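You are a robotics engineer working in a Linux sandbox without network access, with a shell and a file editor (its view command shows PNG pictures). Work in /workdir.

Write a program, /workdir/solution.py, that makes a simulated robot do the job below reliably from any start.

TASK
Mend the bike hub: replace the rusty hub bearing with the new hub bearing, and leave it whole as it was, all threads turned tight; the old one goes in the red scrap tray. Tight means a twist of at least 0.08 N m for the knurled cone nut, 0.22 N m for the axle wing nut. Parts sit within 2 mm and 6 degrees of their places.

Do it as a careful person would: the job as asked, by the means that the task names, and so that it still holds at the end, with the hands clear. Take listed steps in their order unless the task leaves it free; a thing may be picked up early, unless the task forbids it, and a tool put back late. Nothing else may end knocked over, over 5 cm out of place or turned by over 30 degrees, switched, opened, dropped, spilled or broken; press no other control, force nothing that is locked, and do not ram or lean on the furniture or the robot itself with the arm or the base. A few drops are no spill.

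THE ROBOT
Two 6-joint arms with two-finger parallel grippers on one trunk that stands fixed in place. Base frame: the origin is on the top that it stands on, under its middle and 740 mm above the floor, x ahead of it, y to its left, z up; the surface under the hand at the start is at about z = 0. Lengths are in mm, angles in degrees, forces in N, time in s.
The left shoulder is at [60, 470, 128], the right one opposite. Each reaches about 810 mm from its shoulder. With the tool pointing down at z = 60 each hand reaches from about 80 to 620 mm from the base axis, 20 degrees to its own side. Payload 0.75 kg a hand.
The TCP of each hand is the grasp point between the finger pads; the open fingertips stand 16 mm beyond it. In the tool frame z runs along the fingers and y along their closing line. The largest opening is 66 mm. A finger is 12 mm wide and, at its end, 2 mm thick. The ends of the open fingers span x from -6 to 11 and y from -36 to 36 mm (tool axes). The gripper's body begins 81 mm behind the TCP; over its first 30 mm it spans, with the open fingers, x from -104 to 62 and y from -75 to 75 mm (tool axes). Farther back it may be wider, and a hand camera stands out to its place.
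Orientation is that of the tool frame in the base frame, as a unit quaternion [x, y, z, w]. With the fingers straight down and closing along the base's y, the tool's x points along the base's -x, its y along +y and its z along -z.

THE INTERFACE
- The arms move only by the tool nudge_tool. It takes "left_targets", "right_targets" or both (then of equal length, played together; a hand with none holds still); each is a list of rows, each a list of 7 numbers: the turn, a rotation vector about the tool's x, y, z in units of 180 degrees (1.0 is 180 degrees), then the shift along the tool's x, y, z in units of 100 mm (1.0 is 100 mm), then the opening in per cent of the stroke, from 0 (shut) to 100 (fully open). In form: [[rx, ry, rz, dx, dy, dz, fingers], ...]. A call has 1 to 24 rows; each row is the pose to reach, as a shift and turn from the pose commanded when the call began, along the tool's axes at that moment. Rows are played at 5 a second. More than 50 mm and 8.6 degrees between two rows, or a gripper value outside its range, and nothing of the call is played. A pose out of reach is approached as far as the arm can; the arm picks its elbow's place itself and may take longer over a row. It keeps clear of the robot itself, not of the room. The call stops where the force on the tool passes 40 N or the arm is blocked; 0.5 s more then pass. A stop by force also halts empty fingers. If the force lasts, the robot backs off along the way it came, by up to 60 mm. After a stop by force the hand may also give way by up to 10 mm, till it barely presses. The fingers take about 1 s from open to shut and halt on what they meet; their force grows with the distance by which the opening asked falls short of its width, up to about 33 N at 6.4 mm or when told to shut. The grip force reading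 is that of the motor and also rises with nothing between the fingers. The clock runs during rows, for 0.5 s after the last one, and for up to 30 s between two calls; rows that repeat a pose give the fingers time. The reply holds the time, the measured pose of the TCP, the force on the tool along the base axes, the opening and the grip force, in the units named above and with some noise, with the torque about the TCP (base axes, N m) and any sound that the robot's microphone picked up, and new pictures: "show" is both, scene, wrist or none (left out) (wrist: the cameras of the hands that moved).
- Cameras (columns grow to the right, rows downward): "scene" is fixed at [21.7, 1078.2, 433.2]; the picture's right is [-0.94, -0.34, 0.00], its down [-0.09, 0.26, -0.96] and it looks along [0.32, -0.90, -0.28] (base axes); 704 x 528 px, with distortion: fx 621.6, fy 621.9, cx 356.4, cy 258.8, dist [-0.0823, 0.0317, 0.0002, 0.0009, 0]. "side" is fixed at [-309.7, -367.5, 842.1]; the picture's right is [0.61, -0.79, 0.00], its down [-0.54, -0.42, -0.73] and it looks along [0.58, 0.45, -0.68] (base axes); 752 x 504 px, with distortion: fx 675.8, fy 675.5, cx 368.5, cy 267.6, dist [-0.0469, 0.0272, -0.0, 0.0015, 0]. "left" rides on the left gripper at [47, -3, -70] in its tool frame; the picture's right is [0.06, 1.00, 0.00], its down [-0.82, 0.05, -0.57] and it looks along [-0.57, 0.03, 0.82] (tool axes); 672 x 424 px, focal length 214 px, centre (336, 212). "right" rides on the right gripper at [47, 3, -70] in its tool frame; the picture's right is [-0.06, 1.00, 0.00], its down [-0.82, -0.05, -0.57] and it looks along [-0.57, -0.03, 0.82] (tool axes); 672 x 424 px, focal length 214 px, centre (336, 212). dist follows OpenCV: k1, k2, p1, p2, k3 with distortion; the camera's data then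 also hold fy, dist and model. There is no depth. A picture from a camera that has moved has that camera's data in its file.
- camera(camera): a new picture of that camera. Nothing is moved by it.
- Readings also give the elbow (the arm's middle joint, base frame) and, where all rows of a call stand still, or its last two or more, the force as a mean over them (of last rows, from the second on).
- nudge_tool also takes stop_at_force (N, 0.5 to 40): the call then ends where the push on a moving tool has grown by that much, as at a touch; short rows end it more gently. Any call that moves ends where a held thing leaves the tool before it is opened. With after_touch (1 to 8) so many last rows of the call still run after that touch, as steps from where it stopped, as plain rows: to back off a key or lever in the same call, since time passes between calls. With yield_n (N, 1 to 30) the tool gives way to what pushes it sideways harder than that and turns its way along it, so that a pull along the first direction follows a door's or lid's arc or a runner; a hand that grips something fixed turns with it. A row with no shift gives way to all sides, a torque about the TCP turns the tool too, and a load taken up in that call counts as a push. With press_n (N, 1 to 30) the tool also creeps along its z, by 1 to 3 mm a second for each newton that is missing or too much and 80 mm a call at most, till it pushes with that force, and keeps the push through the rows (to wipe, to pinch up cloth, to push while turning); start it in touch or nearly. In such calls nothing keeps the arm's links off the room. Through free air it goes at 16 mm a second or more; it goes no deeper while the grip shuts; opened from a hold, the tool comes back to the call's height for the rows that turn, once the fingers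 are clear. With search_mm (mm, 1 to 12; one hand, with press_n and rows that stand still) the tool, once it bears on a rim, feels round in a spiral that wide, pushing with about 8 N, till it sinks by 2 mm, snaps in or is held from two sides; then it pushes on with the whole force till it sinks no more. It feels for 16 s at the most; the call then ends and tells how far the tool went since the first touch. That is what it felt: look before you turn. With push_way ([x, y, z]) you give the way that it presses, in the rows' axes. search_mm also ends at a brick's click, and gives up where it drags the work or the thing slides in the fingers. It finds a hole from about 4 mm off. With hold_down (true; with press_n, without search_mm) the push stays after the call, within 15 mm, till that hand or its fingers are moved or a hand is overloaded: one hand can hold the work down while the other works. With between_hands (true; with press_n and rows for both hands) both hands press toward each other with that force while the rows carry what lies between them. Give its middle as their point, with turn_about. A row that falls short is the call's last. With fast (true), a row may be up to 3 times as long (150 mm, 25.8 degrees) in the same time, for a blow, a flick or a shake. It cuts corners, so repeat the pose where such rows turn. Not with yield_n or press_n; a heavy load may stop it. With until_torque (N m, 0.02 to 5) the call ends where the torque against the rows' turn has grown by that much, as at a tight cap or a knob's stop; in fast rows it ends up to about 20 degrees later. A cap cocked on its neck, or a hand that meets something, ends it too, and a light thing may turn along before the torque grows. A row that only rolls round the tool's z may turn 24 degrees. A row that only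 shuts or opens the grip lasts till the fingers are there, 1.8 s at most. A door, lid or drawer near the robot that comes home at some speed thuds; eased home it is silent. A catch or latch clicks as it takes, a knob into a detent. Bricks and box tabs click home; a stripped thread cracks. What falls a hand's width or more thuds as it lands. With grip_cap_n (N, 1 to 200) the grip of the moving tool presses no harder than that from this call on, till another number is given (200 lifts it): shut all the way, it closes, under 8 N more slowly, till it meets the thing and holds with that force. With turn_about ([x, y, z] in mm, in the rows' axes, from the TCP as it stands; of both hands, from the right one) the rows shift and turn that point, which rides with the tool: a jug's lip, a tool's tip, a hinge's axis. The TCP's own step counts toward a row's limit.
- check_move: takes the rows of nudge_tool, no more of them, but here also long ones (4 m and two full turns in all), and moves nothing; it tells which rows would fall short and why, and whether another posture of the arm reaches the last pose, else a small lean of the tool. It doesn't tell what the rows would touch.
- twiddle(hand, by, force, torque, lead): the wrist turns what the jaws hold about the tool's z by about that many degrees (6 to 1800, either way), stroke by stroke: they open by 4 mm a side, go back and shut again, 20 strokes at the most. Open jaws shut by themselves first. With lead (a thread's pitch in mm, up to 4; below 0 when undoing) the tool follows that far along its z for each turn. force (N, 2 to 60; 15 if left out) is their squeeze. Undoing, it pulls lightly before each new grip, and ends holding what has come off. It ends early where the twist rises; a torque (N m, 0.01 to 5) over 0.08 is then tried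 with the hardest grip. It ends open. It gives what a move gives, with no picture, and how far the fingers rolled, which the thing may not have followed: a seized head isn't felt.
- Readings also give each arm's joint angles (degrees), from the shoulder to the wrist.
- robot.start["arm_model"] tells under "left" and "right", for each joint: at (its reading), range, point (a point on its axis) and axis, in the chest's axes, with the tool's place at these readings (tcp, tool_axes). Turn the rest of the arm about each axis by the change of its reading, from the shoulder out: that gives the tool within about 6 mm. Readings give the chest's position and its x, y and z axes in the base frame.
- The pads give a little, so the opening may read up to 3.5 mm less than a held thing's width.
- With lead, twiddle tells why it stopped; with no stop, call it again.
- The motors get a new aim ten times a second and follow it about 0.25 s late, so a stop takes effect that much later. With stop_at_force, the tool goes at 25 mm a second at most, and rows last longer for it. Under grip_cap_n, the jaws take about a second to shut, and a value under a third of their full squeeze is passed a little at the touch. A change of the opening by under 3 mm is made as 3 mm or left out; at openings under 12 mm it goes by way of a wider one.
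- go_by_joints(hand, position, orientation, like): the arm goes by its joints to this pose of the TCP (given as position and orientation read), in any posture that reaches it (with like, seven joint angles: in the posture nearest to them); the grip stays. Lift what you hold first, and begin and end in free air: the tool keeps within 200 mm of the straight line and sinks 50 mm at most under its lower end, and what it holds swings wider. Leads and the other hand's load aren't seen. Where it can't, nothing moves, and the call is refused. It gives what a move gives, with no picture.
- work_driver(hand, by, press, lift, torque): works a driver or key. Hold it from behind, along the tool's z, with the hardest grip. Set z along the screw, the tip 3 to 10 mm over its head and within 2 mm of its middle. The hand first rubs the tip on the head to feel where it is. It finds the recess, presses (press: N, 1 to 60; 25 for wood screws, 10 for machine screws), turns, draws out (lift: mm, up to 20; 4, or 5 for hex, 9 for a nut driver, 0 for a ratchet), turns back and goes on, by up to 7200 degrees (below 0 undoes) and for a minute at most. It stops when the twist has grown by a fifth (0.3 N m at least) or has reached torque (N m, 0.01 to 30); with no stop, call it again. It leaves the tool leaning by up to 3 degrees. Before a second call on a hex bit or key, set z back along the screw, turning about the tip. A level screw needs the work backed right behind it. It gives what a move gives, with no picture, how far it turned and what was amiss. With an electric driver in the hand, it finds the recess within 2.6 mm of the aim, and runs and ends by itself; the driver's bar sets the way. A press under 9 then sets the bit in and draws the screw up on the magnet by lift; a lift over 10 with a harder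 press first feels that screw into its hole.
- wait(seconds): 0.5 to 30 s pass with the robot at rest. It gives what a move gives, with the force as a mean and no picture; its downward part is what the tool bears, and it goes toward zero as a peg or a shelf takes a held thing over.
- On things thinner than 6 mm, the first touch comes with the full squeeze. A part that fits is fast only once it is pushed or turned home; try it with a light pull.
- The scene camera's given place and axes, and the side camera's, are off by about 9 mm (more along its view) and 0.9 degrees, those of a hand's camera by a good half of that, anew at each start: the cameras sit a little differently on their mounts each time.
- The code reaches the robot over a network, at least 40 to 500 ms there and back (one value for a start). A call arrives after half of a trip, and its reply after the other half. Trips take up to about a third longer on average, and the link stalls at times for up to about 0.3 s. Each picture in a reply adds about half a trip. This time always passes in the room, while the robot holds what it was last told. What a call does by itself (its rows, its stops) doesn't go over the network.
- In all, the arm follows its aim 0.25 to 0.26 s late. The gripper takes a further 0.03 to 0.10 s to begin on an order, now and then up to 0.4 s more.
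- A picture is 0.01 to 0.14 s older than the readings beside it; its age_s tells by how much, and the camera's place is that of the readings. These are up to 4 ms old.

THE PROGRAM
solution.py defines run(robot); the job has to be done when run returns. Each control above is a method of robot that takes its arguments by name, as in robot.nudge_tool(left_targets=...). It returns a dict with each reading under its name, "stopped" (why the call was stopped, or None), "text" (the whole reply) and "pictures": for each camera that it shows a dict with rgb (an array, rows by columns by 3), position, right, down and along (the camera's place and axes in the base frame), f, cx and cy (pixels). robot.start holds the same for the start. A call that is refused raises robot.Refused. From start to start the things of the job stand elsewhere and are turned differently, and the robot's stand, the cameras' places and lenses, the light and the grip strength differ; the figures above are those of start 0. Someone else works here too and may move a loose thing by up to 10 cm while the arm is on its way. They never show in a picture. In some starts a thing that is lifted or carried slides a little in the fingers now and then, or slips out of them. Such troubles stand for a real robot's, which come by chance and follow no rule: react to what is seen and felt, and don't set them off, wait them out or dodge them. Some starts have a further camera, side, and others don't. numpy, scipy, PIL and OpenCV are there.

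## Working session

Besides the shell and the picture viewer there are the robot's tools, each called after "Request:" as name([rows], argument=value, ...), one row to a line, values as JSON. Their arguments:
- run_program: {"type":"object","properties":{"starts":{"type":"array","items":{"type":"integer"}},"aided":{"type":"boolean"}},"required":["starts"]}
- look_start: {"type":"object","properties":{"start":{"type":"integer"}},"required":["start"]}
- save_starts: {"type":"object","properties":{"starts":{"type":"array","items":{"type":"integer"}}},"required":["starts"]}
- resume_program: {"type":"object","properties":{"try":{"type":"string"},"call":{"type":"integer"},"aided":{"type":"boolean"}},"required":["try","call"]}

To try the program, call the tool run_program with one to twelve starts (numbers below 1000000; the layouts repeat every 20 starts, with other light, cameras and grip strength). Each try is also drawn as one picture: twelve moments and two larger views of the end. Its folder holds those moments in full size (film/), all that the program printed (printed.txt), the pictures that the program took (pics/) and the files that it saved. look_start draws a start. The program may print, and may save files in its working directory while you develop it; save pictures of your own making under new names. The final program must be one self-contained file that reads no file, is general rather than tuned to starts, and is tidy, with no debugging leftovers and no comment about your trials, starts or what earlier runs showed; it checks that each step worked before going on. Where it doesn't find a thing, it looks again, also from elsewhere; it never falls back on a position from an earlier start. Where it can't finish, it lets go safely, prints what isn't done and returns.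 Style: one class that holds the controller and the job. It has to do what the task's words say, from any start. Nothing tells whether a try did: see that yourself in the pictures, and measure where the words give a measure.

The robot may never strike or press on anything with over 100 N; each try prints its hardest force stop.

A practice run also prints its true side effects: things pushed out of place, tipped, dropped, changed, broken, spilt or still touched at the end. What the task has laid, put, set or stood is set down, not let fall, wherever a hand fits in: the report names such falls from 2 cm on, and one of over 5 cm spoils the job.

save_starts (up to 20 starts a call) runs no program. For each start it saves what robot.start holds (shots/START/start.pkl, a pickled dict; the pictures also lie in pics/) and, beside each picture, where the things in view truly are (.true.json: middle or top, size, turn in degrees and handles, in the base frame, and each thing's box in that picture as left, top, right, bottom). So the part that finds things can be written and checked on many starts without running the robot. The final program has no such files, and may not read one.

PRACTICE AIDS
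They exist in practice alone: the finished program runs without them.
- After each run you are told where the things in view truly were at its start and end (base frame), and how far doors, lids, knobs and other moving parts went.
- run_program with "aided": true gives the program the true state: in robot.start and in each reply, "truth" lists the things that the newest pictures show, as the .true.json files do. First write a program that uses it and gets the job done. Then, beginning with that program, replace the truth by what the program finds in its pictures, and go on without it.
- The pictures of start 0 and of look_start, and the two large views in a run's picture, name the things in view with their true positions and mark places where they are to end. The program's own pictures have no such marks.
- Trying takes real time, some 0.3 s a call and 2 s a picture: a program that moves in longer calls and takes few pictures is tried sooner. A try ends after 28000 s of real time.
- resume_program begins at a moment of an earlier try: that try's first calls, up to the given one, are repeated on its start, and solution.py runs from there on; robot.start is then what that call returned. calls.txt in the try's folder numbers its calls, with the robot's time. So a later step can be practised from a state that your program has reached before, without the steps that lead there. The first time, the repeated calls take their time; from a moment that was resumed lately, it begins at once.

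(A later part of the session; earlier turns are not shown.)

```bash
cd /workdir; sed -n 960,1400p dev/job.py
```

```text
        return self.state is not kept

    def find_hub(self):
        for place in SURVEY_PLACES:
            view = self.look_down_on(place, height=330)
            if view:
                self.see_fingers(view)
                if any(self.lock_on_hub(view, spot) for spot in self.gold_spots(view)[:4]):
                    return view
        raise RuntimeError("the hub was not found")

    def evidence(self, view, name):
        """1 where a pixel speaks for the part, -1 against it, and 0 where other things may account for it."""
        if name in view.evidence:
            return view.evidence[name]
        this, colours = PARTS[name], view.colours
        colour = this.paint[0]
        things = [(self.hub_shape(name)[0 if colour == "blue" else 2:], self.hub_frame())]
        things += [(PARTS[key].shape, frame) for key, frame in self.loose.items() if key != name]
        lumps = [apply(self.in_camera(view, frame), lump) for shape, frame in things for lump in lumps_of(shape)]
        known = silhouette([project(view, lump) for lump in lumps if lump[:, 2].min() > 10], 0, view.clear.shape[::-1])
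        known = cv2.dilate(known, np.ones((3, 3))) > 0
        own = colours[colour] | (colours["grey"] | colours["glare"]) * (colour != "rust")
        weight = np.where(own, 1, 0.6 if colour == "grey" else 0.2)
        weight = np.where(colours["table"] | colours["worn"], np.interp(colours["light"], (-1.5, -1, -0.3), (1, 0, -1)), weight)
        weight = np.where(known, np.interp(colours["light"], (-0.9, 0), (0.5, -0.5)) * this.dark, weight)
        for other in ("red", "blue", "gold"):
            if other != colour:
                weight[colours[other] & (colours["light"] > -1.2) & (known | (other != "gold"))] = -1
        if colour == "gold":
            weight = np.where(colours["gold"], 1, np.minimum(weight, -0.4))
        view.evidence[name] = (weight * view.clear).astype(np.float32)
        return view.evidence[name]

    def patch_votes(self, views, name, points):
        """How much the views show a patch of the part's colour and size at each point."""
        votes, sizes = np.zeros(len(points)), np.geomspace(2, 32, 5)
        for view in views:
            evidence, seen = self.evidence(view, name), apply(self.in_camera(view), points)
            size = np.abs(np.log(0.6 * PARTS[name].radius * view.f / np.maximum(seen[:, 2:], 1) / sizes)).argmin(1)
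            for index, blur in enumerate(sizes):
                patches = np.subtract(*(cv2.GaussianBlur(evidence, (0, 0), blur * wider) for wider in (1, 2.2)))
                votes[size == index] += sample(view, patches, seen[size == index])
        return votes / len(views)

    def likely_places(self, views, name):
        """Places on the table or the hub at which the views agree on the part; beside fixed things, only new ones."""
        levels, on_hub = np.arange(24) * MAP_STEP[2] + 5, np.linalg.norm(MAP_CELLS - self.axle, axis=2) < 45
        possible = (ndimage.minimum_filter(self.heights, 5) < 48)[..., None] & (on_hub[..., None] | (levels < 46))
        points, votes = np.argwhere(possible) * MAP_STEP + MAP_START + UP * 5, np.zeros(possible.shape)
        found, beside = self.patch_votes(views, name, points), self.beside_fixed(points)
        if beside.any():
            found[beside] -= 1.5 * np.maximum(self.patch_votes(self.first_views, name, points[beside]), 0)
        votes[possible] = found
        peaks = np.argwhere((votes == ndimage.maximum_filter(votes, (9, 9, 5))) & (votes > 0.06))
        return peaks[np.argsort(-votes[tuple(peaks.T)])][:7] * MAP_STEP + MAP_START + UP * 5

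    def beside_fixed(self, points):
        return np.zeros(len(points), bool) if self.fixed_rooms is None else self.room_at(self.fixed_rooms, points) < 22

    def in_sight(self, view, name, place):
        """Whether neither the fingers nor the hub hide a place from a view."""
        hub = inverse(self.hub_frame())
        eye = apply(hub, inverse(self.in_camera(view))[:3, 3])
        screened = place[2] < 100 and hidden(self.hub_shape(name), apply(hub, place[None]), eye)[0]
        return sample(view, view.clear, apply(self.in_camera(view), place)) and not screened

    def fit_silhouette(self, views, name, middle, turns, reach, axes=()):
        """Of some turns of a part near a place, refines the one that suits the views best about some axes.

        Returns its score and its frame. Each view may shift the silhouette; the rays through it give the place.
        """
        this = PARTS[name]
        seen = [(view, self.evidence(view, name), self.in_camera(view)) for view in views if self.in_sight(view, name, middle)]

        def best_of(turns, middle, blur, reach):
            fits = [[place_silhouette(view, evidence, this, camera @ pose(middle - turn @ this.middle, turn), blur, reach)
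                     for view, evidence, camera in seen] for turn in turns]
            scores = [sum(score for score, _ in fit) / max(len(seen), min(len(views), 1.5)) for fit in fits]
            best, normal, move = np.argmax(scores), np.diag([0.01, 0.01, 100 if len(seen) == 1 else 0.01]), np.zeros(3)
            for (score, shift), (view, _, camera) in zip(fits[best], seen):
                ray = unit(camera[:3, :3].T @ [*((project(view, apply(camera, middle)) + shift - view.centre) / view.f), 1])
                across = (np.eye(3) - np.outer(ray, ray)) * max(score, 0) ** 2
                normal, move = normal + across, move + across @ (inverse(camera)[:3, 3] - middle)
            return scores[best], turns[best], middle + np.linalg.solve(normal, move)

        _, turn, middle = best_of(turns, middle, 3, reach)
        for step in (10, 10, 5, 2.5) if len(axes) else (0,):
            tips = [np.zeros(3)] + [np.radians(step) * way * axis for axis in axes for way in (-1, 1)]
            score, turn, middle = best_of([rot(tip) @ turn for tip in tips], middle, 2, 5)
        frame = pose(middle - turn @ this.middle, turn)
        if this.two_faced and frame[2, 2] < -0.01:
            frame = frame @ pose(2 * this.middle, FINGERS_DOWN)
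        return score, frame

    def lay_out(self, views, name, place, reach):
        """How the part may lie at a place: a score and a frame for each way, the best first.

        On the table it lies in one of a few ways and at a known height; any other way has to fit clearly better.
        """
        this, fits = PARTS[name], []
        for lean in this.leans + (None,):
            turns = all_turns(this) if lean is None else turns_at(this, [lean])
            score, frame = self.fit_silhouette(views, name, place, turns, reach, np.eye(3) if lean is None else [UP] * (len(turns) > 1))
            middle, bottom = apply(frame, this.middle), self.bottom_of(name, frame)
            floor = self.floor_at(middle) if lean is not None else np.clip(bottom, 0, self.floor_at(middle))
            if np.linalg.norm(middle[:2] - self.axle) < 45 and bottom > 20:
                floor = bottom
            propped = np.linalg.norm(middle[:2] - self.axle) < 90 or self.over_tray(middle, this.radius)
            score -= 0.012 * np.clip(abs(bottom - floor) - 2, 0, 20) + (0.03 if propped else 0.08) * (lean is None)
            fits.append((score, raised(frame, floor - bottom)))
        self.note("lay", name, middle, np.array([fit[0] for fit in fits]), lean_of(frame), bottom)
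        return sorted(fits, key=lambda fit: -fit[0])

    def floor_at(self, place):
        """The height of what a thing lies on there: the stand's plate, the tray or the table."""
        if (np.abs(apply(inverse(self.hub_frame()), place)[:2]) < STAND[0]["outline"][0]).all():
            return STAND[0]["high"]
        return TRAY.floor * self.over_tray(place)

    def over_tray(self, place, margin=0.0):
        return self.tray is not None and (np.abs(apply(inverse(self.tray), place)[:2]) < TRAY.half + margin).all()

    @staticmethod
    def bottom_of(name, frame):
        return apply(frame, np.vstack(PARTS[name].lumps))[:, 2].min()

    def spot_part(self, views, name):
        """Where the part may be, the likeliest first: scores and places."""
        this, spots = PARTS[name], []
        for place in self.likely_places(views, name):
            score, frame = self.lay_out(views, name, place, max(12, 0.8 * this.radius))[0]
            middle = apply(frame, this.middle)
            if self.beside_fixed(middle[None])[0]:
                score -= max(self.fit_silhouette(self.first_views, name, middle, [frame[:3, :3]], 4)[0], 0)
            if all(np.linalg.norm(middle - other) > 12 for _, other in spots):
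                spots.append((score, middle))
        return sorted(spots, key=lambda spot: -spot[0])

    def see_standing(self, views, name, place, least):
        """Checks whether the part stands upright on the table near a place; if so, notes where."""
        fits = [self.match(view, name, upright(*place[:2]), flat_grid(8, 1), (2, 2, 1, 0.3, 0.3)) for view in views]
        share, frame = max(fits, key=lambda fit: fit[0])
        if share > least:
            self.loose[name] = frame
        return share > least

    def look_closely(self, name, place):
        """Slanting views of a place from three sides, from as near as there is room."""
        views, rooms, hub, shape = [], self.room_map(), inverse(self.hub_frame()), self.hub_shape(name)[len(FOOT):]
        for side in (-110, 0, 110):
            choices = lattice(around(45, 15), (0, 15, 30), (50, 80, 120))
            turns = [hand_turn(self.outward(place) + side + aside, tilt) for aside, tilt, _ in choices]
            targets = [pose(place + UP * 12 - turn[:, 2] * (far + PARTS[name].height / 2), turn) for turn, far in zip(turns, choices[:, 2])]
            eyes = [apply(hub, (target @ self.mount())[:3, 3]) for target in targets]
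            screened = np.array([place[2] < 100 and hidden(shape, apply(hub, place[None]), eye, 12)[0] for eye in eyes])
            target, _ = self.roomiest(targets, 66, rooms, np.abs(choices - (0, 15, 0)) @ (0.05, 0.3, 0.2) + 40 * screened, least=8)
            if target is not None:
                self.travel(target, 66)
                views.append(self.look())
        return views

    def identify(self, views, name, place):
        """How the part lies at a place, by close views of it: a score and a frame."""
        this, fits = PARTS[name], self.lay_out(views, name, place, 18)
        score, frame = next(fit for fit in fits if lean_of(fit[1]) < 0.1)
        edges = [self.match(view, name, frame, flat_grid(5, 1), (2, 2, 1, 0.3, 0.3)) for view in views]
        share, stood = max(edges, key=lambda fit: fit[0])
        if share > 0.6:
            agreed = [share for share, other in edges if np.linalg.norm((other - stood)[:2, 3]) < 4]
            fits.append((score + 0.5 * max(np.mean(sorted(agreed + [0])[-2:]) - 0.55, 0.01), stood))
        self.note("edges", np.array([share for share, _ in edges]), np.array([other[:2, 3] - stood[:2, 3] for _, other in edges]).ravel())
        return max(fits, key=lambda fit: fit[0])

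    def find_part(self, name, near):
        """Seeks a part, however it lies: first near a place, then all over the table."""
        self.loose.pop(name, None)
        views, tried, best, aside = [], [], (0, None), 35 * (self.failures % 3 - 1)
        for least, stations in ((0.32, [(near, side + aside) for side in (-110, 0, 110)]),
                                (0.2, [(place, aside) for place in SURVEY_PLACES])):
            views += filter(None, [self.look_down_on(place, side) for place, side in stations])
            for promise, place in self.spot_part(views, name)[:3] if views else ():
                if promise < 0.12 or promise < best[0] - 0.15 or any(np.linalg.norm(place - other) < 15 for other in tried):
                    continue
                tried.append(place)
                close = self.look_closely(name, place)
                score, frame = self.identify(close + views * (len(close) < 2), name, place)
                self.note("identified", name, apply(frame, PARTS[name].middle), lean_of(frame), promise, score)
                score = min(score, promise + 0.3) + 0.15 * (frame[2, 3] > 100)
                best = max(best, (score, frame), key=lambda fit: fit[0])
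            if best[0] > least:
                self.loose[name] = best[1]
                return
        raise RuntimeError(f"the {PARTS[name].label} was not found")

    def spot_tray(self, views):
        """Finds the tray as the red oblong of the right size."""
        points = np.dstack([MAP_CELLS, np.full(MAP_SIZE[:2], TRAY.rim - 3)])
        red, table = (np.any([sample(view, view.colours[colour], apply(self.in_camera(view), points)) for view in views], 0)
                      for colour in ("red", "table"))
        labels, count = ndimage.label(ndimage.binary_opening(red & ~table, iterations=2))
        for label in range(1, count + 1):
            centre, sides, turn = cv2.minAreaRect(MAP_CELLS[labels == label].astype(np.float32))
            self.note("tray", centre, sides, turn)
            if np.abs(np.sort(sides)[::-1] - TRAY.half * 2).max() < 22:
                self.tray = upright(*centre, 0, turn + 90 * (sides[0] < sides[1]))
                return True
        return False

    # ------------------------------------------------------------ room to move

    def map_heights(self, views):
        """Whatever lies in front of bare table or tray in some view is free; the rest may be taken."""
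        self.heights = np.full(MAP_SIZE[:2], MAP_STEP[2] * MAP_SIZE[2])
        for view in views:
            bare = ndimage.binary_closing(view.colours["table"] | view.colours["red"], iterations=2)
            for height in np.arange(MAP_SIZE[2]) * MAP_STEP[2]:
                open_cells = self.heights > height
                points = np.c_[MAP_CELLS[open_cells], np.full(open_cells.sum(), height)]
                self.heights[open_cells] = np.where(sample(view, bare, apply(self.in_camera(view), points)), height, self.heights[open_cells])
        self.clear_map(self.axle, 72)

    def clear_map(self, place, radius):
        """Takes a known thing out of the map of heights."""
        self.heights = ndimage.grey_opening(self.heights * (np.linalg.norm(MAP_CELLS - place, axis=2) > radius), (4, 4))

    def raise_overhangs(self):
        """What adjoins a tall thing may be its overhang, and so counts as tall; the trunk has its own model."""
        labels, _ = ndimage.label((self.heights > 0) & (np.linalg.norm(MAP_CELLS, axis=2) > 75))
        self.heights[np.isin(labels, labels[(self.heights > 200) & (labels > 0)])] = self.heights.max()

    def room_map(self, without=()):
        """The distance from each cell of space to the nearest thing; within things it is negative."""
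        heights = self.heights.astype(float)
        posts = TRUNK + [(frame[:2, 3], PARTS[name].radius, frame[2, 3] + PARTS[name].height)
                         for name, frame in self.loose.items() if name not in without]
        cells = np.dstack([MAP_CELLS, np.zeros(MAP_SIZE[:2])])
        if "hub" not in without:
            posts += [(self.axle, 5, AXLE_TIP)] + [(self.axle, PARTS[name].radius, height + PARTS[name].height)
                                                   for name, height in self.stack.items()]
            for body in STAND[:2]:
                inside = (np.abs(apply(inverse(self.hub_frame()), cells)[..., :2]) < body["outline"][0] + 1).all(2)
                heights = np.maximum(heights, inside * (body["high"] + 4))
        if self.tray is not None:
            inset = (TRAY.half - np.abs(apply(inverse(self.tray), cells)[..., :2])).min(2)
            heights = np.maximum(heights, ((inset > -3) & ((inset < 8) | ("tray" not in without))) * TRAY.rim)
        for place, radius, top in posts:
            heights = np.maximum(heights, (np.linalg.norm(MAP_CELLS - place, axis=2) < radius + 1) * top)
        free = heights[..., None] <= np.arange(MAP_SIZE[2]) * MAP_STEP[2]
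        depth = np.maximum(ndimage.distance_transform_edt(~free, MAP_STEP) - MAP_STEP[0], 0)
        return ndimage.distance_transform_edt(free, MAP_STEP) - depth

    @staticmethod
    def room_at(rooms, points):
        return ndimage.map_coordinates(rooms, ((points - MAP_START) / MAP_STEP).T, order=1, mode="nearest") - 2

    def roomiest(self, targets, opening, rooms, costs=None, moves=((0, 70),), least=-3):
        """Of some poses, the reachable one that leaves the hand most room at least cost; and that room.

        The arm must also manage each of `moves` from there: a turn about the vertical and a rise.
        """
        points = [apply(upright(turn=turn), apply(target, hand_points(opening)) - target[:3, 3]) + target[:3, 3]
                  for target in targets for turn, _ in moves]
        room = np.reshape([min(self.room_at(rooms, hand).min(), 40 * (hand[:, 2].min() - 0.9)) for hand in points], (-1, len(moves))).min(1)
        rolls = np.array([wrap(turn_of(target) - self.outward(target[:3, 3]) - 100 * self.failures) for target in targets])
        costs = 0.02 * np.abs(rolls) + (0.25 * np.array([tilt_of(target) for target in targets]) if costs is None else costs)
        patience = 12
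        for index in np.argsort(costs - np.minimum(room, 20) - 2 * np.minimum(room, 8) - 10 * np.minimum(room, 2)):
            target = targets[index]
            joints = self.reach(target) if room[index] > least and patience else None
            if joints is None or abs(joints[5]) > ROLL_END + 5 or joints[4] < 28:
                continue
            onward = [pose(target[:3, 3] + UP * rise, spin(turn) @ target[:3, :3]) for turn, rise in moves]
            if all(self.solve(frame, joints) is not None for frame in onward):
                if self.route(target):
                    return target, room[index]
                patience -= 1
        return None, -9

    def grip_pose(self, name, frame, heading, tilt=0.0):
        """The tool's pose for the usual grip; heading and tilt are counted in the part's frame."""
        turn = hand_turn(heading, tilt)
        pad = turn @ (0 if PARTS[name].pitch else 2, 0, 12 + min(PARTS[name].tip, 0) * 0.8)
        lowest = min((turn @ (x, 0, 16))[2] for x in (-2, 8))
        return frame @ pose((-pad[0], -pad[1], PARTS[name].tip - lowest), turn)

    def usual_grips(self, name, tilts):
        first, step = PARTS[name].grips
        return [self.grip_pose(name, np.eye(4), heading, tilt) for heading in range(first, first + 360, step) for tilt in tilts]

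    @staticmethod
    def turning_grips(name):
        """Poses of the tool in the part's frame that pinch it from any side."""
        (height, offset, _), turns = PARTS[name].pinch, (90, 270) if PARTS[name].winged else range(0, 360, 15)
        return [pose(UP * height, hand_turn(heading, tilt)) @ pose((-2.5, offset, -11))
                for heading in turns for tilt in range(-180, 180, 5)]

    def choose_grip(self, name):
        """How to take a loose part so that it can be set upright: the tool's pose in its frame, and the gap."""
        this, frame = PARTS[name], self.loose[name]
        grips = [(grip, this.width) for grip in self.usual_grips(name, (0, 8, 15, 22, 28, 38, 46, -15, -28, -38, -44))]
        if lean_of(frame) > 0.1:
            grips += [(grip, this.pinch[2]) for grip in self.turning_grips(name)]
        grips = [(grip, width) for grip, width in grips if (frame @ grip)[2, 2] < -0.6]
        slants = np.array([180 - lean_of(grip) for grip, _ in grips])
        costs = 0.25 * slants + 2 * np.maximum(slants - 46, 0) + [8 * (width != this.width) + 4 * (grip[2, 0] > 0.01) for grip, width in grips]
        rooms = self.room_map([name] + ["tray"] * bool(self.over_tray(frame[:3, 3])) + ["hub"] * bool(frame[2, 3] > 110))
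        targets = [frame @ grip for grip, _ in grips]
        target, room = self.roomiest(targets, this.opening, rooms, costs)
        if target is None:
            raise RuntimeError(f"the {this.label} is out of reach")
        grip, width = next(choice for choice, other in zip(grips, targets) if other is target)
        self.note("grip", name, turn_of(target), tilt_of(target), 180 - lean_of(grip), width, room)
        return grip, width

    def holding_poses(self, place, turns):
        """The tool's poses that hold the part upright at a place, in these turns."""
        return [upright(*place, turn) @ inverse(self.grasp) for turn in turns]

    def standing_poses(self, place, turns):
        """The tool's poses that set the held part down at a place, as upright as the hand's bulk allows."""
        for lean in range(0, 180, 3):
            leaning = pose(turn=rot(np.radians(lean) * unit(np.cross(-inverse(self.grasp)[:3, 2], UP))))
            leaning = raised(leaning, -self.bottom_of(self.held, leaning))
            hand = apply(leaning @ inverse(self.grasp), hand_points(self.gap))
            if hand[:-40, 2].min() > 6 and (leaning @ inverse(self.grasp))[2, 2] < -0.35:
                break
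        leaning = raised(leaning, max(2 - hand[:, 2].min(), 0))
        return [upright(*place, turn) @ leaning @ inverse(self.grasp) for turn in turns]

    def choose_spot(self):
        """The tool's pose that sets the held part on a free spot of the table."""
        rooms, radius = self.room_map(), PARTS[self.held].radius
        spots = np.c_[lattice(around(320, 16), around(320, 16)) + self.axle, np.zeros(41 ** 2)]
        room = np.minimum(self.room_at(rooms, spots) - radius, spots[:, 0])
        score = (np.minimum(room, 50) - 0.2 * np.maximum(np.linalg.norm(spots[:, :2] - self.axle, axis=1), 150)
                 - 0.2 * np.maximum(np.linalg.norm(spots[:, :2] - self.pivots[0][:2], axis=1), 460))
        score += 0.25 * np.minimum(self.room_at(self.fixed_rooms, spots + UP * 150), 130)
        if "new" in self.loose:
            score += 0.3 * np.minimum(np.linalg.norm(spots - self.loose["new"][:3, 3], axis=1), 130)
        stance = self.standing_poses((0, 0, 0), range(0, 360, 30))
        for index in [index for index in np.argsort(-score) if room[index] > 15][:150]:
            passage = np.linspace((*self.axle, CRUISE_HEIGHT), spots[index] + UP * CRUISE_HEIGHT, 12)[4:]
            if self.room_at(rooms, passage).min() > 20:
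                target, clear = self.roomiest([pose(spots[index]) @ frame for frame in stance], PARTS[self.held].opening, rooms)
                if clear > 18:
                    return target
        raise RuntimeError("there is no free spot on the table")

    # ------------------------------------------------------------ handling

    @property
    def gripped(self):
        return abs(self.gap - self.width) < 4.5

    @property
    def slant(self):
        """The angle between the fingers and the held part's axis."""
        return 180 - lean_of(self.grasp)

    def grip(self, name, frame, width=None):
        """Shuts the fingers on a part that stands at `frame`."""
        self.fingers(0)
        self.width = width or PARTS[name].width
        if width and self.gap > 0.6 * width:
            self.width = self.gap
        if not self.gripped:
            raise RuntimeError(f"the fingers missed the {PARTS[name].label}")
        self.note_grasp(frame)

    def note_grasp(self, frame):
        self.first_grasp = self.grasp = inverse(self.tool) @ frame
        if abs(self.grasp[1, 3]) < 4:
            self.grasp[1, 3] = 0

    def check_grip(self):
        if not self.gripped:
            raise RuntimeError(f"the {PARTS[self.held].label} slipped out")

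    def check_load(self):
        """Looks, and makes sure that the part is still in the fingers. The view tells whether its seat there is known."""
        view = self.look()
        self.check_grip()
        view.sure = abs(self.width - PARTS[self.held].width) < 4.5 and self.slant < 50 and self.see_held(view, self.held)
        return view

    def pick_up(self, name):
        """Takes a loose part, wherever it lies by now."""
        if name not in self.loose:
            self.find_part(name, self.tool[:2, 3])
        this, first = PARTS[name], self.loose[name]
        grip, width = self.choose_grip(name)

        def target():
            return (self.loose[name] if this.grips[1] > 15 else pose(self.loose[name][:3, 3], first[:3, :3])) @ grip
        self.travel(raised(target(), 35), this.opening if width == this.width else width + min(0.4 * width, 16))
        for height, reach in ((4, 9), (0, 4)):
            if not self.see_loose(self.look(), name, reach):
                raise RuntimeError(f"the {this.label} is not where it was")
            if height:
                self.go(raised(target(), height + 1), 10)
                self.settle(raised(target(), height), 1.5, 2, 2)
        self.settle(target(), 1.2, 0.8)
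        self.grip(name, self.loose[name], width if lean_of(first) > 0.1 else None)
        self.held = name
        del self.loose[name]
        self.rise(30, 10)
        return self.check_load().sure

    def set_down(self, target):
        """Lowers the held part till it stands, lets go and looks at it."""
        name, slant = self.held, self.slant
        self.go(raised(target, 8), 15)
        self.settle(raised(target, 6), 2.5, 3, 2)
        self.go(raised(target, -3.5), 4, free=False)
        self.check_grip()
        if self.tool[2, 3] > target[2, 3] + 9:
            raise RuntimeError(f"the {PARTS[name].label} met something on its way down")
        frame = self.tool @ self.grasp
        self.note("set down", name, frame[:3, 3], lean_of(frame), self.reply["left_wrist_force"])
        self.loose[name] = upright(*frame[:2, 3], max(self.bottom_of(name, target @ self.grasp), 0), turn_of(frame))
        self.let_go(PARTS[name].opening if slant < 50 else min(self.gap + 14, 66))
        if slant > 50:
            self.go(self.tool @ pose((0, 0, -45)), 6, free=False)
        self.rise(35)
        return self.look()

    def park(self):
        """Sets the held part on a free spot. One that was held askew is turned over in steps till it stands."""
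        name = self.held
        for _ in range(4):
            target = self.choose_spot()
            self.travel(raised(target, 40))
            self.check_load()
            place = target @ self.first_grasp
            choices = self.standing_poses((*apply(place, PARTS[name].middle)[:2], 0), range(0, 360, 3))
            if self.see_loose(self.set_down(min(choices, key=lambda frame: np.abs(miss_of(frame, target)[3:]).sum())), name, 6, 0.7):
                return
            self.find_part(name, place[:2, 3])
            if lean_of(self.loose[name]) < 0.1:
                return
```

```bash
cd /workdir; sed -n 1400,1849p dev/job.py; cat dev/rig.py
```

```text
                return
            self.pick_up(name)
        raise RuntimeError(f"the {PARTS[name].label} does not come to stand")

    def find_tray(self):
        known = [] if self.tray is None else [self.tray[:2, 3] + offset for offset in ((0, 0), (-20, 90), (60, 0))]
        for place in known + list(SURVEY_PLACES[::-1]):
            view = self.look_down_on(place)
            if view and self.spot_tray([view]):
                return
        raise RuntimeError("the scrap tray was not found")

    def in_tray(self, name):
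        return self.over_tray(self.loose[name][:3, 3]) and self.loose[name][2, 3] < 22

    def scrap(self):
        """Lays the held bearing in the tray."""
        places = apply(self.tray, lattice((0, -25, 25), (0,), (TRAY.floor,)))
        targets = [target for place in places for target in self.standing_poses(place, range(0, 360, 15))]
        target, room = self.roomiest(targets, 40, self.room_map(["tray"]))
        if target is None:
            raise RuntimeError("the scrap tray is out of reach")
        self.note("scrap", target[:3, 3], turn_of(target), room)
        place = target @ self.grasp
        self.travel(raised(target, 45))
        view = self.check_load()
        floor = apply(self.in_camera(view, place), polar(26, np.arange(0, 360, 15), 0))
        if sample(view, view.colours["table"], floor).mean() > 0.1 or not sample(view, view.colours["red"], floor).any():
            raise RuntimeError("the scrap tray has moved")
        if not self.see_loose(self.set_down(raised(target, place[2, 3] - (target @ self.grasp)[2, 3])), "old", 6, 0.45):
            self.find_part("old", place[:2, 3])
        if not self.in_tray("old"):
            raise RuntimeError("the rusty bearing is not in the tray")

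    # ------------------------------------------------------------ at the axle

    def on_axle(self, name):
        return upright(*self.axle, self.stack[name], self.turns.get(name, 0))

    def close_in(self, name, way):
        """Brings the open fingers round the top part; for a nut, with the wrist set for a stroke this way."""
        this = PARTS[name]
        if this.pitch:
            heading, tilt = self.outward(self.axle) - way * (ROLL_END - 2 if this.grips[1] == 15 else 70), 0
        else:
            bearing, rise = name in ("old", "new"), AXLE_TIP + 25 - self.stack[name]
            targets = [self.on_axle(name) @ grip for grip in self.usual_grips(name, (38, 32) if bearing else (0,))]
            moves = [(turn, by) for turn in ((-SWING, SWING) if bearing else (0,)) for by in (0, rise)]
            best, room = self.roomiest(targets, this.opening, self.room_map(["hub"]), [-0.4 * tilt_of(t) for t in targets], moves)
            if best is None:
                raise RuntimeError("the axle is out of reach")
            heading, tilt = turn_of(best), tilt_of(best)
            self.note("grip", name, heading, tilt, room)

        def target():
            frame = self.on_axle(name)
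            fitting = wrap(turn_of(frame) + this.grips[0] - heading, this.grips[1]) if this.grips[1] > 15 else 0
            return self.grip_pose(name, pose(frame[:3, 3]), heading + fitting, tilt)
        self.travel(raised(target(), 30), this.opening)
        view = self.look()
        if self.see_on_axle(view, name, self.stack[name], self.stack[name]) is None:
            raise RuntimeError(f"the {this.label} is not on the axle as expected")
        self.see_hub(view)
        if abs(wrap(turn_of(target()) - turn_of(self.tool))) > 20:
            self.travel(raised(target(), 30))
        self.go(raised(target(), 3), 10)
        self.settle(raised(target(), 2), 1.5, 2, 2)
        self.see_hub(self.look())
        self.settle(target(), *((0.8, 0.9) if this.pitch else (1.3, 1.2)))

    def regrip(self, name, back):
        """Opens, rolls back and shuts on the nut again at its present height."""
        self.fingers(PARTS[name].opening)
        self.roll(back)
        self.settle(self.grip_pose(name, pose(self.on_axle(name)[:3, 3]), turn_of(self.tool)), 1.0, 0.9, 4)
        self.grip(name, self.on_axle(name))

    def pulls_free(self, name):
        """Pulls lightly at the gripped nut and tells whether it comes along; if not, the hand goes back."""
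        start, height = self.tool, self.held_height
        self.aimed, self.held = self.joints.copy(), None
        for by in (3, 6, 9):
            self.go(raised(start, by), 1.5, free=False)
            self.note("pull", by, self.tool[2, 3] - start[2, 3], self.reply["left_wrist_force"], self.gap)
            if not self.gripped or self.tool[2, 3] < start[2, 3] + by - 3.8:
                break
        else:
            if self.see_held(self.look(), name) and self.gripped and self.held_height > height + 4.5:
                self.held = name
                return True
        if self.gripped:
            self.go(start, 3, free=False)
        return False

    def unscrew(self, name):
        this = PARTS[name]
        self.tight.discard(name)
        for _ in range(int(11 * 360 / this.stroke)):
            angle = min(this.stroke, ROLL_END - self.joints[5])
            rise = min(this.pitch * angle / 360, this.entry + 0.5 - self.stack[name])
            self.roll(angle, rise)
            self.stack[name] += rise
            self.note("undo", self.stack[name], self.tool[:3, 3] - [*self.axle, 0], self.joints[5], self.reply["left_moment"][2], self.reply["left_wrist_force"], self.gap)
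            self.turns[name] = turn_of(self.tool @ self.grasp)
            self.note_grasp(self.on_axle(name))
            if self.stack[name] > this.entry - 0.3 * this.pitch and self.pulls_free(name):
                return
            self.regrip(name, -this.stroke)
        raise RuntimeError(f"the {this.label} does not come off")

    def take_off(self, name):
        """Takes the top part off the axle."""
        this = PARTS[name]
        self.close_in(name, +1)
        self.grip(name, self.on_axle(name))
        if this.pitch:
            self.unscrew(name)
        self.held = name
        del self.stack[name]
        self.draw_off()

    def twist_up(self):
        """Works a tight bearing up its journal, twisting it to and fro so that a light pull will do."""
        start, foot, height, climb = self.tool, upright(*self.axle), 9.0, 8.0
        self.aimed = self.joints.copy()
        for _ in range(40):
            if self.held_height > JOURNAL_TOP + 3:
                return
            path = [self.aimed]
            for step in range(1, 17):
                turn = SWING * (0, 0.5, 1, 0.5, 0, -0.5, -1, -0.5)[step % 8]
                path += self.line(foot @ upright(z=height + climb * step / 16, turn=turn) @ inverse(foot) @ start, path[-1])[-1:]
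            self.follow(path[1:], free=False)
            self.check_grip()
            pull, risen = -self.reply["left_wrist_force"][2], self.tool[2, 3] - start[2, 3]
            self.note("twist", risen, height + climb, climb, self.reply["left_wrist_force"])
            height = min(height + climb, risen + 14)
            climb = np.clip(climb * (1.5 if pull < 11 else 0.7 if pull > 16 else 1), 4, 24)
        raise RuntimeError(f"the {PARTS[self.held].label} is stuck")

    def draw_off(self):
        """Draws the held part up the axle and off."""
        if self.held in ("old", "new"):
            self.twist_up()
        self.aimed = self.joints.copy()
        self.go(pose((*self.axle, AXLE_TIP + 25) - self.tool[:3, :3] @ self.grasp[:3, 3], self.tool[:3, :3]), 8, free=False)
        self.note("lifted", self.held_height, self.reply["left_wrist_force"], self.gap)
        self.see_hub(self.check_load())

    def over_axle(self, height, turn):
        """The tool's pose that holds the part on the axle's line; a nut is held with the tool upright."""
        target = self.holding_poses((*self.axle, height), [turn])[0]
        if PARTS[self.held].pitch:
            level = hand_turn(self.outward(self.axle) + ROLL_END - 2)
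            return pose((*self.axle, height) - level @ self.grasp[:3, 3], level)
        return target

    @property
    def off_axle(self):
        return (self.tool @ self.grasp)[:2, 3] - self.axle

    def fit_to_mount(self):
        """Whether the grip lets the held part go on the axle."""
        this = PARTS[self.held]
        depth = this.tip - (apply(inverse(self.grasp), [(-2, 0, 16), (8, 0, 16)]))[:, 2].min()
        centred = np.hypot(*self.grasp[:2, 3]) < 2.5 and self.slant < 5
        return depth > -4.5 and (centred if this.pitch else self.slant < (50 if self.held == "new" else 25))

    def aim(self, height, turn):
        """Brings the held part to a height on the axle's line, checked by sight."""
        self.go(self.over_axle(height + 2, turn), 8)
        self.settle(self.over_axle(height + 2, turn), 1.5, 2.5, 2)
        view = self.check_load()
        if not (view.sure and self.fit_to_mount()):
            raise RuntimeError(f"the {PARTS[self.held].label} has shifted in the fingers")
        self.see_hub(view)
        self.settle(self.over_axle(height, turn), 0.7, 2, 4)
        self.note("aimed", self.off_axle, self.held_height, tilt_of(self.tool @ self.grasp))

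    def feel_down(self, height, turn, patience=7):
        """Lowers the held part to a height in short steps, steering it back to the axle's line each time.

        If it is blocked though centred, it feels round in a spiral, as long as its patience lasts.
        """
        blocked, tries = False, self.failures
        for _ in range(10 + 2 * patience):
            before = self.held_height
            aside = polar(0.9 * np.sqrt(tries), 137.5 * tries, 0)
            steer = aside + (aside - [*self.off_axle, 0]) * (1.0 if blocked else 0.2)
            self.aimed = self.joints.copy()
            self.go(pose(steer) @ self.over_axle(before - 3.5, turn + 4 * np.sin(2 * tries)), 4, free=False)
            self.note("feel", self.off_axle, self.held_height, self.reply["left_wrist_force"], self.gap, tries)
            self.check_grip()
            if self.held_height < height:
                return True
            was_blocked, blocked = blocked, before - self.held_height < 0.8
            tries += blocked and was_blocked and np.linalg.norm(self.off_axle - aside[:2]) < 0.8
            if tries > self.failures + patience:
                break
        return False

    def lower(self, height, turn, pace=4.0):
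        """Lowers the held part along the axle toward a height."""
        self.go(self.over_axle(height, turn), pace, free=False)
        self.note("lower", height, self.off_axle, self.held_height, self.reply["left_wrist_force"], self.gap)
        if self.held == "shell":
            self.stack["new"] = np.clip(self.held_height - 2, PARTS["new"].seat, self.stack["new"])
        self.check_grip()

    def enter(self, turn):
        """Brings the held part onto the axle, past each shoulder that could catch it."""
        this = PARTS[self.held]
        self.travel(self.over_axle(AXLE_TIP + 24, turn))
        self.see_hub(self.check_load())
        for shoulder in this.shoulders:
            self.aim(shoulder + 3, turn)
            if shoulder - 4 < this.entry:
                self.feel_down(this.entry - 1, turn, 0)
            elif not self.feel_down(shoulder - 4, turn):
                raise RuntimeError(f"the {this.label} does not go on")

    def choose_turn(self):
        name = self.held
        turns = self.turns["shell"] + np.arange(0, 360, 120) if name in ("shell", "sprocket") else np.arange(0, 360, 15)
        target, _ = self.roomiest(self.holding_poses((*self.axle, max(PARTS[name].seat, 100)), turns),
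                                  PARTS[name].opening, self.room_map(["hub"]))
        if target is None:
            raise RuntimeError("the axle is out of reach")
        return turn_of(target @ self.grasp)

    def slide_on(self):
        """Slides the held part down the axle; the shell drives the bearing home before it."""
        name, this, turn = self.held, PARTS[self.held], self.choose_turn()
        rest = this.rest
        self.enter(turn)
        if name == "shell":
            self.lower(rest + 4, turn, 5)
            for push in range(6, 43, 4):
                before = self.held_height
                self.lower(rest - push, turn)
                if (self.held_height < rest + 2 and before - self.held_height < 1) or self.reply["left_wrist_force"][2] > 33:
                    break
        else:
            self.lower(rest - 4, turn, 5)
        height = self.held_height
        if height > rest + 3.5:
            raise RuntimeError(f"the {this.label} does not go all the way down")
        self.stack[name], self.turns[name] = rest, turn
        if name == "shell":
            self.stack["new"] = PARTS["new"].seat
        self.let_go(this.opening)

    def start_thread(self):
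        """Sets the held nut on its thread and turns it till it is fast."""
        name, this = self.held, PARTS[self.held]
        self.enter(0)
        if self.held_height > this.entry + 2.5:
            raise RuntimeError(f"the {this.label} does not go on")
        angle = self.joints[5] + ROLL_END
        self.roll(-angle, -this.pitch * angle / 360, until_torque=0.25)
        self.note("started", (self.tool @ self.grasp)[:3, 3] - [*self.axle, 0], self.joints[5], self.reply["left_moment"][2], self.reply["left_wrist_force"], self.reply["stopped"])
        if self.pulls_free(name):
            raise RuntimeError(f"the thread of the {this.label} did not take")
        self.stack[name], self.turns[name] = this.entry - this.pitch * angle / 360, turn_of(self.tool @ self.grasp)
        self.regrip(name, this.stroke)

    def twist(self):
        """The twist on the nut, less the wrist's own friction."""
        return self.reply["left_moment"][2] - self.idle_twist

    def wrench(self, name):
        """Turns on in small steps; tells whether the nut resists with the twist asked for."""
        twists = []
        while self.joints[5] > -ROLL_END - 6 and len(twists) < 36:
            self.roll(-2.5)
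            twists.append(self.twist())
            self.note("wrench", self.joints[5], self.order[5] - self.joints[5], twists[-1], self.tool[:3, 3] - [*self.axle, 0], self.gap)
            if len(twists) > 1 and min(twists[-2:]) > PARTS[name].twist:
                return True
            if len(twists) > 7 and max(twists[-6:]) < 0.06:
                return False
        return len(twists) == 36 and np.median(twists[-20:]) > 0.65 * PARTS[name].twist

    def screw_down(self, name):
        """Runs the gripped nut down its thread, slowly over the last turn, and tightens it."""
        this, idle = PARTS[name], []
        for _ in range(int(14 * 360 / this.stroke)):
            start = self.joints[5]
            angle = min(this.stroke, start + ROLL_END)
            near = self.stack[name] - this.pitch * angle / 360 < this.seat + 0.5 * this.pitch
            ran = self.roll(-angle, -this.pitch * angle / 360, 4 if near else 22.5, until_torque=0.1 if near else 0.25)
< truncated lines 292-320 >
...e, tilt, back, height):
        heading = self.outward(self.axle) + side
        self.travel(pose(polar(-back, heading, height) + [*self.axle, 0], hand_turn(heading, tilt)), 66)
        return self.look()

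    def survey(self):
        """Finds the hub, calibrates the arm round it and maps the table."""
        self.see_fingers(self.last_view(), 15)
        self.clear_right_hand()
        views, seen = [self.find_hub()], 0
        for side, tilt, back, height in ((100, 0, 0, 300), (70, 25, 55, 205), (0, 25, 55, 200), (-70, 25, 55, 200), (-110, 0, 0, 300)):
            views.append(self.look_at_hub(side, tilt, back, height))
            self.see_fingers(views[-1])
            seen += self.see_hub(views[-1], 14)
        if seen < 3:
            raise RuntimeError("the hub could not be measured")
        self.spot_tray(views)
        self.map_heights(views)
        self.first_views, self.fixed_rooms = views, None
        if not any(self.see_standing(views, "new", place, 0.7) for _, place in self.spot_part(views, "new")):
            self.find_part("new", self.axle)
        self.clear_map(self.loose["new"][:2, 3], 26)
        self.raise_overhangs()
        self.fixed_rooms = self.room_map(["hub", "new"])

    def remove(self, name):
        if name == "old":
            self.find_tray()
        if name in self.stack:
            self.take_off(name)
        elif not self.held:
            self.pick_up(name)
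        if name == "old":
            self.scrap()
        else:
            self.park()

    def install(self, name):
        this = PARTS[name]
        if name in self.stack and self.stack[name] > max(this.entry, this.rest) + 3:
            self.take_off(name)
        if name not in self.stack:
            sure = self.check_load().sure if self.held else self.pick_up(name)
            if not (sure and self.fit_to_mount()):
                self.park()
                if not (self.pick_up(name) and self.fit_to_mount()):
                    raise RuntimeError(f"the {this.label} is not held as it should be")
            if this.pitch:
                self.start_thread()
            else:
                self.slide_on()
        elif this.pitch and name not in self.tight:
            self.close_in(name, -1)
            self.grip(name, self.on_axle(name))
        if this.pitch and name not in self.tight:
            self.screw_down(name)
        self.check_seat(name)

    def locate(self, name, near):
        """Finds a lost part, on the axle or anywhere else."""
        self.stack.pop(name, None)
        self.loose.pop(name, None)
        for side in (0, 70) if np.linalg.norm(near - self.axle) < 60 else ():
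            view = self.look_at_hub(side, 25, 55, 215)
            self.see_hub(view, 4)
            height = self.see_on_axle(view, name, PARTS[name].seat, AXLE_TIP)
            if height is not None:
                self.stack[name] = max(height, PARTS[name].seat)
                return
        self.find_part(name, near)
        frame = self.loose[name]
        if lean_of(frame) < 0.1 and np.linalg.norm(frame[:2, 3] - self.axle) < 4:
            self.stack[name], self.turns[name] = max(frame[2, 3], PARTS[name].seat), turn_of(self.loose.pop(name))

    def recover(self, name):
        """After a failed step: gets the hand clear and finds out where the part is."""
        if self.held and self.gripped:
            if np.linalg.norm(self.off_axle) > 10 or self.held_height > AXLE_TIP + 5:
                return self.rise(30)
            if not PARTS[name].pitch or self.pulls_free(name):
                return self.draw_off()
        if self.held or self.gap < self.opening - 4 or not self.opening:
            self.last_place = self.tool[:2, 3]
        elif name in self.loose or name in self.stack:
            self.last_place = self.loose[name][:2, 3] if name in self.loose else self.axle
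        self.let_go(max(PARTS[name].opening, self.gap) if self.gap > 3 else 20)
        self.rise(40)
        self.locate(name, self.last_place)

    def check_scrap(self, name):
        """Makes sure that the rusty bearing is still in the tray, and puts it there again if not."""
        self.find_tray()
        view = self.look_down_on(self.tray[:2, 3], height=150) if name in self.loose and self.in_tray(name) else None
        if not (view and self.see_loose(view, name, 12, 0.45)):
            self.find_part(name, self.tray[:2, 3])
        if not self.in_tray(name):
            self.remove(name)

    def attempt(self, step, name):
        """Does a step; after a failure it sorts things out and tries again."""
        for self.failures in range(8):
            try:
                if self.failures and name:
                    self.recover(name)
                return step(name) if name else step()
            except (RuntimeError, self.robot.Refused) as trouble:
                self.note("TROUBLE", name, trouble)
                if self.failures == 7:
                    raise

    def back_off(self):
        """Leaves the hand empty and clear of the work, as far as that can be done."""
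        for step in (self.park if self.held and self.gripped and self.held_height > AXLE_TIP else None,
                     lambda: self.let_go(max(self.gap, 50)), lambda: self.rise(70)):
            try:
                if step:
                    step()
            except (RuntimeError, self.robot.Refused) as trouble:
                print(f"While backing off: {trouble}.")

    def mend(self):
        if not hasattr(self, "steps"):
            self.steps = [("survey", None)] + [("remove", name) for name in OVER_BEARING[::-1] + ["old"]] + [("install", name) for name in ["new"] + OVER_BEARING] + [("check_scrap", "old")]
        while self.steps:
            self.attempt(getattr(self, self.steps[0][0]), self.steps[0][1])
            self.steps.pop(0)
        self.rise(70)


def run(robot):
    HubMender(robot).mend()
import os, pickle, time, cv2, numpy as np, traceback, sys
np.set_printoptions(precision=2, suppress=True, linewidth=220)
import job
from job import *
class Spy:
    def __init__(s, robot, n=0): s._r=robot; s.n=n; s.start=robot.start; s.Refused=robot.Refused; s.log=[]; s.f=open('trace.txt','w'); s.notes=open('notes.txt','w') if hasattr(robot,'nudge_tool') else sys.stdout; s.t0=time.time()
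    def __getattr__(s,k):
        fn=getattr(s._r,k)
        def call(**kw):
            r=fn(**kw); s.n+=1
            s.log.append((s.n,k,kw,{a:b for a,b in r.items() if a!='pictures'}))
            if 'left_position' in r:
                extra=[l for l in r['text'].split('\n') if not l.startswith(('t:','left_','right_','chest','left joints','right joints','stops so'))]
                s.f.write(f"{s.n} {k} t={r['t']} w={time.time()-s.t0:.0f} {({a:(len(b) if 'targets' in a else b) for a,b in kw.items()})} p={r['left_position']} F={r['left_wrist_force']} M={r['left_moment']} gap={r['left_finger_gap']},{r['left_gripper_force']} q={r['left_joint angles']} {extra}\n"); s.f.flush()
            else: s.f.write(f"{s.n} {k} {r}\n")
            return r
        return call
def overlay(rgb,drawn,scale=3,box=(196,0,476,300)):
    x0,y0,x1,y1=box
    im=cv2.resize(np.ascontiguousarray(rgb[y0:y1,x0:x1,::-1]),None,fx=scale,fy=scale,interpolation=cv2.INTER_CUBIC)
    for px,m in drawn:
        for p,g in zip(px,m): cv2.circle(im,tuple(np.clip(np.round(((p-[x0,y0]+.5)*scale-.5)*4),-1e5,1e5).astype(int).tolist()),4,(0,255,255) if g else (255,0,255),-1,cv2.LINE_AA,2)
    return im
def fmt(a):
    if isinstance(a,(float,np.floating)): return '%.2f'%a
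    if isinstance(a,tuple) and a and isinstance(a[0],float): return str(np.array(a))
    return str(a)
class Dev(HubMender):
    quiet=False
    def __init__(s,robot):
        s.views=[]
        if robot.start['t']>0:
            d=pickle.load(open(open('/workdir/resume.txt').read().strip(),'rb')); n=d.pop('_n'); d.setdefault('aimed',d.pop('aim',None)); s.__dict__.update(d); s.robot=Spy(robot,n); s.resumed=True; s.revive(); s.first_views=first_views(views_of(open('/workdir/resume.txt').read().split('/')[-2])); print('resumed at',n,robot.start['t'],s.reply['t'])
        else:
            s.resumed=False; HubMender.__init__(s,Spy(robot))
    def revive(s):
        s.__dict__.setdefault('width',0); s.__dict__.setdefault('last_place',None)
        if s.__dict__.get('fixed_rooms','old')=='old' and s.heights is not None: s.raise_overhangs()
        s.fixed_rooms=s.room_map(['hub']+list(s.loose)) if s.heights is not None else None; s.__dict__.setdefault('failures',0)
    def note(s,*a):
        if not s.quiet: print(f"[{getattr(s.robot,'n','')}]",*[fmt(x) for x in a],flush=True,file=s.robot.notes if isinstance(s.robot,Spy) else sys.stdout)
    def last_view(s):
        v=HubMender.last_view(s); v.drawn=[]
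        s.views.append(dict(n=getattr(s.robot,'n',0),snap=s.snapshot(),drawn=v.drawn,picture={k:s.reply['pictures']['left'][k] for k in ('rgb','f','cx','cy')})); return v
    def snapshot(s):
        d={k:v for k,v in s.__dict__.items() if k not in ('robot','views','resumed','first_views')}; d['reply']={k:v for k,v in s.reply.items() if k not in('pictures',)}; d['_n']=getattr(s.robot,'n',0)
        d['fixed_rooms']=None if d.get('fixed_rooms') is None else 'yes'
        if d.get('heights') is not None: d['heights']=d['heights'].astype(np.int16)
        return pickle.dumps(d)
    def mark(s,name):
        open(f'mark_{s.robot.n}.pkl','wb').write(s.snapshot()); s.note('MARK',name,s.robot.n,'t',s.reply['t'],'wall %.0f'%(time.time()-s.robot.t0),'cpu %.0f'%time.process_time())
    def remove(s,name): s.mark('remove '+name); return HubMender.remove(s,name)
    def install(s,name): s.mark('install '+name); return HubMender.install(s,name)
    def dump(s):
        if s.resumed: s.views=[v for v in views_of(open('/workdir/resume.txt').read().split('/')[-2]) if pickle.loads(v['snap'])['heights'] is None]+s.views
        for v in s.views: v['picture']=dict(v['picture'],rgb=cv2.imencode('.png',v['picture']['rgb'])[1])
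        pickle.dump(s.views,open('views.pkl','wb')); pickle.dump(s.robot.log,open('log.pkl','wb'))
def views_of(run):
    import glob
    V=pickle.load(open(sorted(glob.glob(f'/workdir/runs/{run}*'),key=len)[0]+'/views.pkl','rb'))
    for v in V: v['picture']['rgb']=cv2.imdecode(v['picture']['rgb'],1)
    return V
def first_views(V):
    out=[]
    for v in [v for v in V if pickle.loads(v['snap'])['heights'] is None and v['n']>0][-6:]:
        c=Dev.__new__(Dev); c.__dict__.update(pickle.loads(v['snap'])); c.reply['pictures']={'left':v['picture']}; w=HubMender.last_view(c); w.drawn=[]; out.append(w)
    return out
def restore(v,c=None):
    """controller and view as at the time of a picture; with c given, only its readings are replaced"""
    d=pickle.loads(v['snap'])
    if c is None:
        c=Dev.__new__(Dev); c.__dict__.update(d); c.views=[]; c.robot=SimpleNamespace(n=v['n'],check_move=lambda **k:{'text':''}); c.revive()
    else: c.reply=d['reply']; c.joints=d['joints']; c.robot.n=v['n']
    c.reply['pictures']={'left':v['picture']}
    return c
class Dropper(Dev):
    """practice only: lets each part fall once per step, to exercise the recovery"""
    phases=('remove','install'); names=None; seed=0
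    def note(s,*a):
        Dev.note(s,*a)
        if a[0] in('identified','set down','grip') or a[0]=='TROUBLE':
            key={'old':'rusty','new':'new hub'}.get(a[1],a[1] or 'zzz'); T=[t for t in getattr(s,'truth',[]) if key in t['name']]
            if T: Dev.note(s,'   truth',T[0]['centre'],'tilt',T[0].get('tilt'),'yaw',T[0].get('yaw'))
    def last_view(s):
        if 'truth' in s.reply:
            new={t['name']:t for t in getattr(s,'truth',[])}; new.update({t['name']:t for t in s.reply['truth']}); s.truth=list(new.values())
        return Dev.last_view(s)
    def travel(s,target,opening=None):
        done=s.__dict__.setdefault('dropped',set())
        if s.held and s.steps[0] not in done and s.steps[0][0] in s.phases and (s.names is None or s.held in s.names):
            done.add(s.steps[0]); rng=np.random.default_rng([s.seed,s.robot.n,int(abs(s.axle[0])*10)])
            if s.steps[0][0]=='remove' and rng.random()<0.6:
                off=polar(rng.uniform(1.5,9),rng.uniform(0,360),-rng.uniform(0,15)); s.go(pose(off)@s.tool); how=off
            else:
                path=s.route(target); k=int(rng.uniform(0.1,0.7)*len(path))+1; s.aimed=s.joints.copy(); s.follow(path[:k]); how='on the way'
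            Dev.note(s,'DROP',s.held,how,(s.tool@s.grasp)[:3,3])
            s.fingers(min(s.gap+9,66)); s.fingers(0); raise RuntimeError('dropped for practice')
        return Dev.travel(s,target,opening)
KEY={'old':'rusty','new':'new hub'}
class Collector(Dropper):
    """practice only: drops each part and records views of where it lands"""
    def true_of(s,name): return [t for t in s.truth if KEY.get(name,name) in t['name']]
    def travel(s,*a,**k): return Dev.travel(s,*a,**k)
    def mend(s):
        s.steps=[]; s.attempt(s.survey,None); off=np.r_[s.axle-s.true_of('sprocket')[0]['centre'][:2],0]; R=[]
        rng=np.random.default_rng([int(abs(s.axle[0])*1000)])
        for name in OVER_BEARING[::-1]+['old','new']:
            s.attempt(lambda n: s.held or (s.take_off(n) if n in s.stack else s.pick_up(n)),name); s.failures=0
            if name!='new' and rng.random()<(0.15 if name in('wing','spacer') else 0.5):
                s.go(pose(polar(rng.uniform(1.5,9),rng.uniform(0,360),-rng.uniform(0,15)))@s.tool)
            else:
                path=s.route(raised(s.choose_spot(),40)); k=int(rng.uniform(0.1,0.6)*len(path))+1; s.aimed=s.joints.copy(); s.follow(path[:k])
                s.go(s.tool@nudge([0,0,0,*rng.uniform(-8,8,2),0]))
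            s.truth=[t for t in s.truth if t not in s.true_of(name)]
            near=s.tool[:2,3]; s.fingers(min(s.gap+9,66)); s.held=None; s.rise(30); far=[]
            for place,side in [(near,a) for a in (-110,0,110)]+[(p,0) for p in SURVEY_PLACES]:
                if len(far)>=3 and s.true_of(name): break
                if s.look_down_on(place,side): far.append(s.robot.n)
            if not s.true_of(name): s.note('LOST',name); continue
            t=s.true_of(name)[0]; place=np.array(t['centre'])+off; k=len(s.views)
            s.look_closely(name,place+rng.normal(0,2,3)); close=[v['n'] for v in s.views[k:]]
            R.append(dict(name=name,far=far,close=close,truth=t,place=place)); pickle.dump(R,open('drops.pkl','wb')); s.note('DROP',name,t['centre'],t.get('tilt'),far,close)
            d=np.linalg.norm(place[:2]-s.axle)
            if d<3 and t.get('tilt',0)<5 or (place[2]>70 and d<60): break
            s.loose[name]=s.identify([s._v[n] for n in close],name,place)[1] if close else upright(*place[:2])
    def last_view(s):
        v=Dropper.last_view(s); s.__dict__.setdefault('_v',{})[getattr(s.robot,'n',0)]=v
        for n in sorted(s._v)[:-6]: del s._v[n]
        return v
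    def snapshot(s):
        v=s.__dict__.pop('_v',{}); out=Dev.snapshot(s); s._v=v; return out
```

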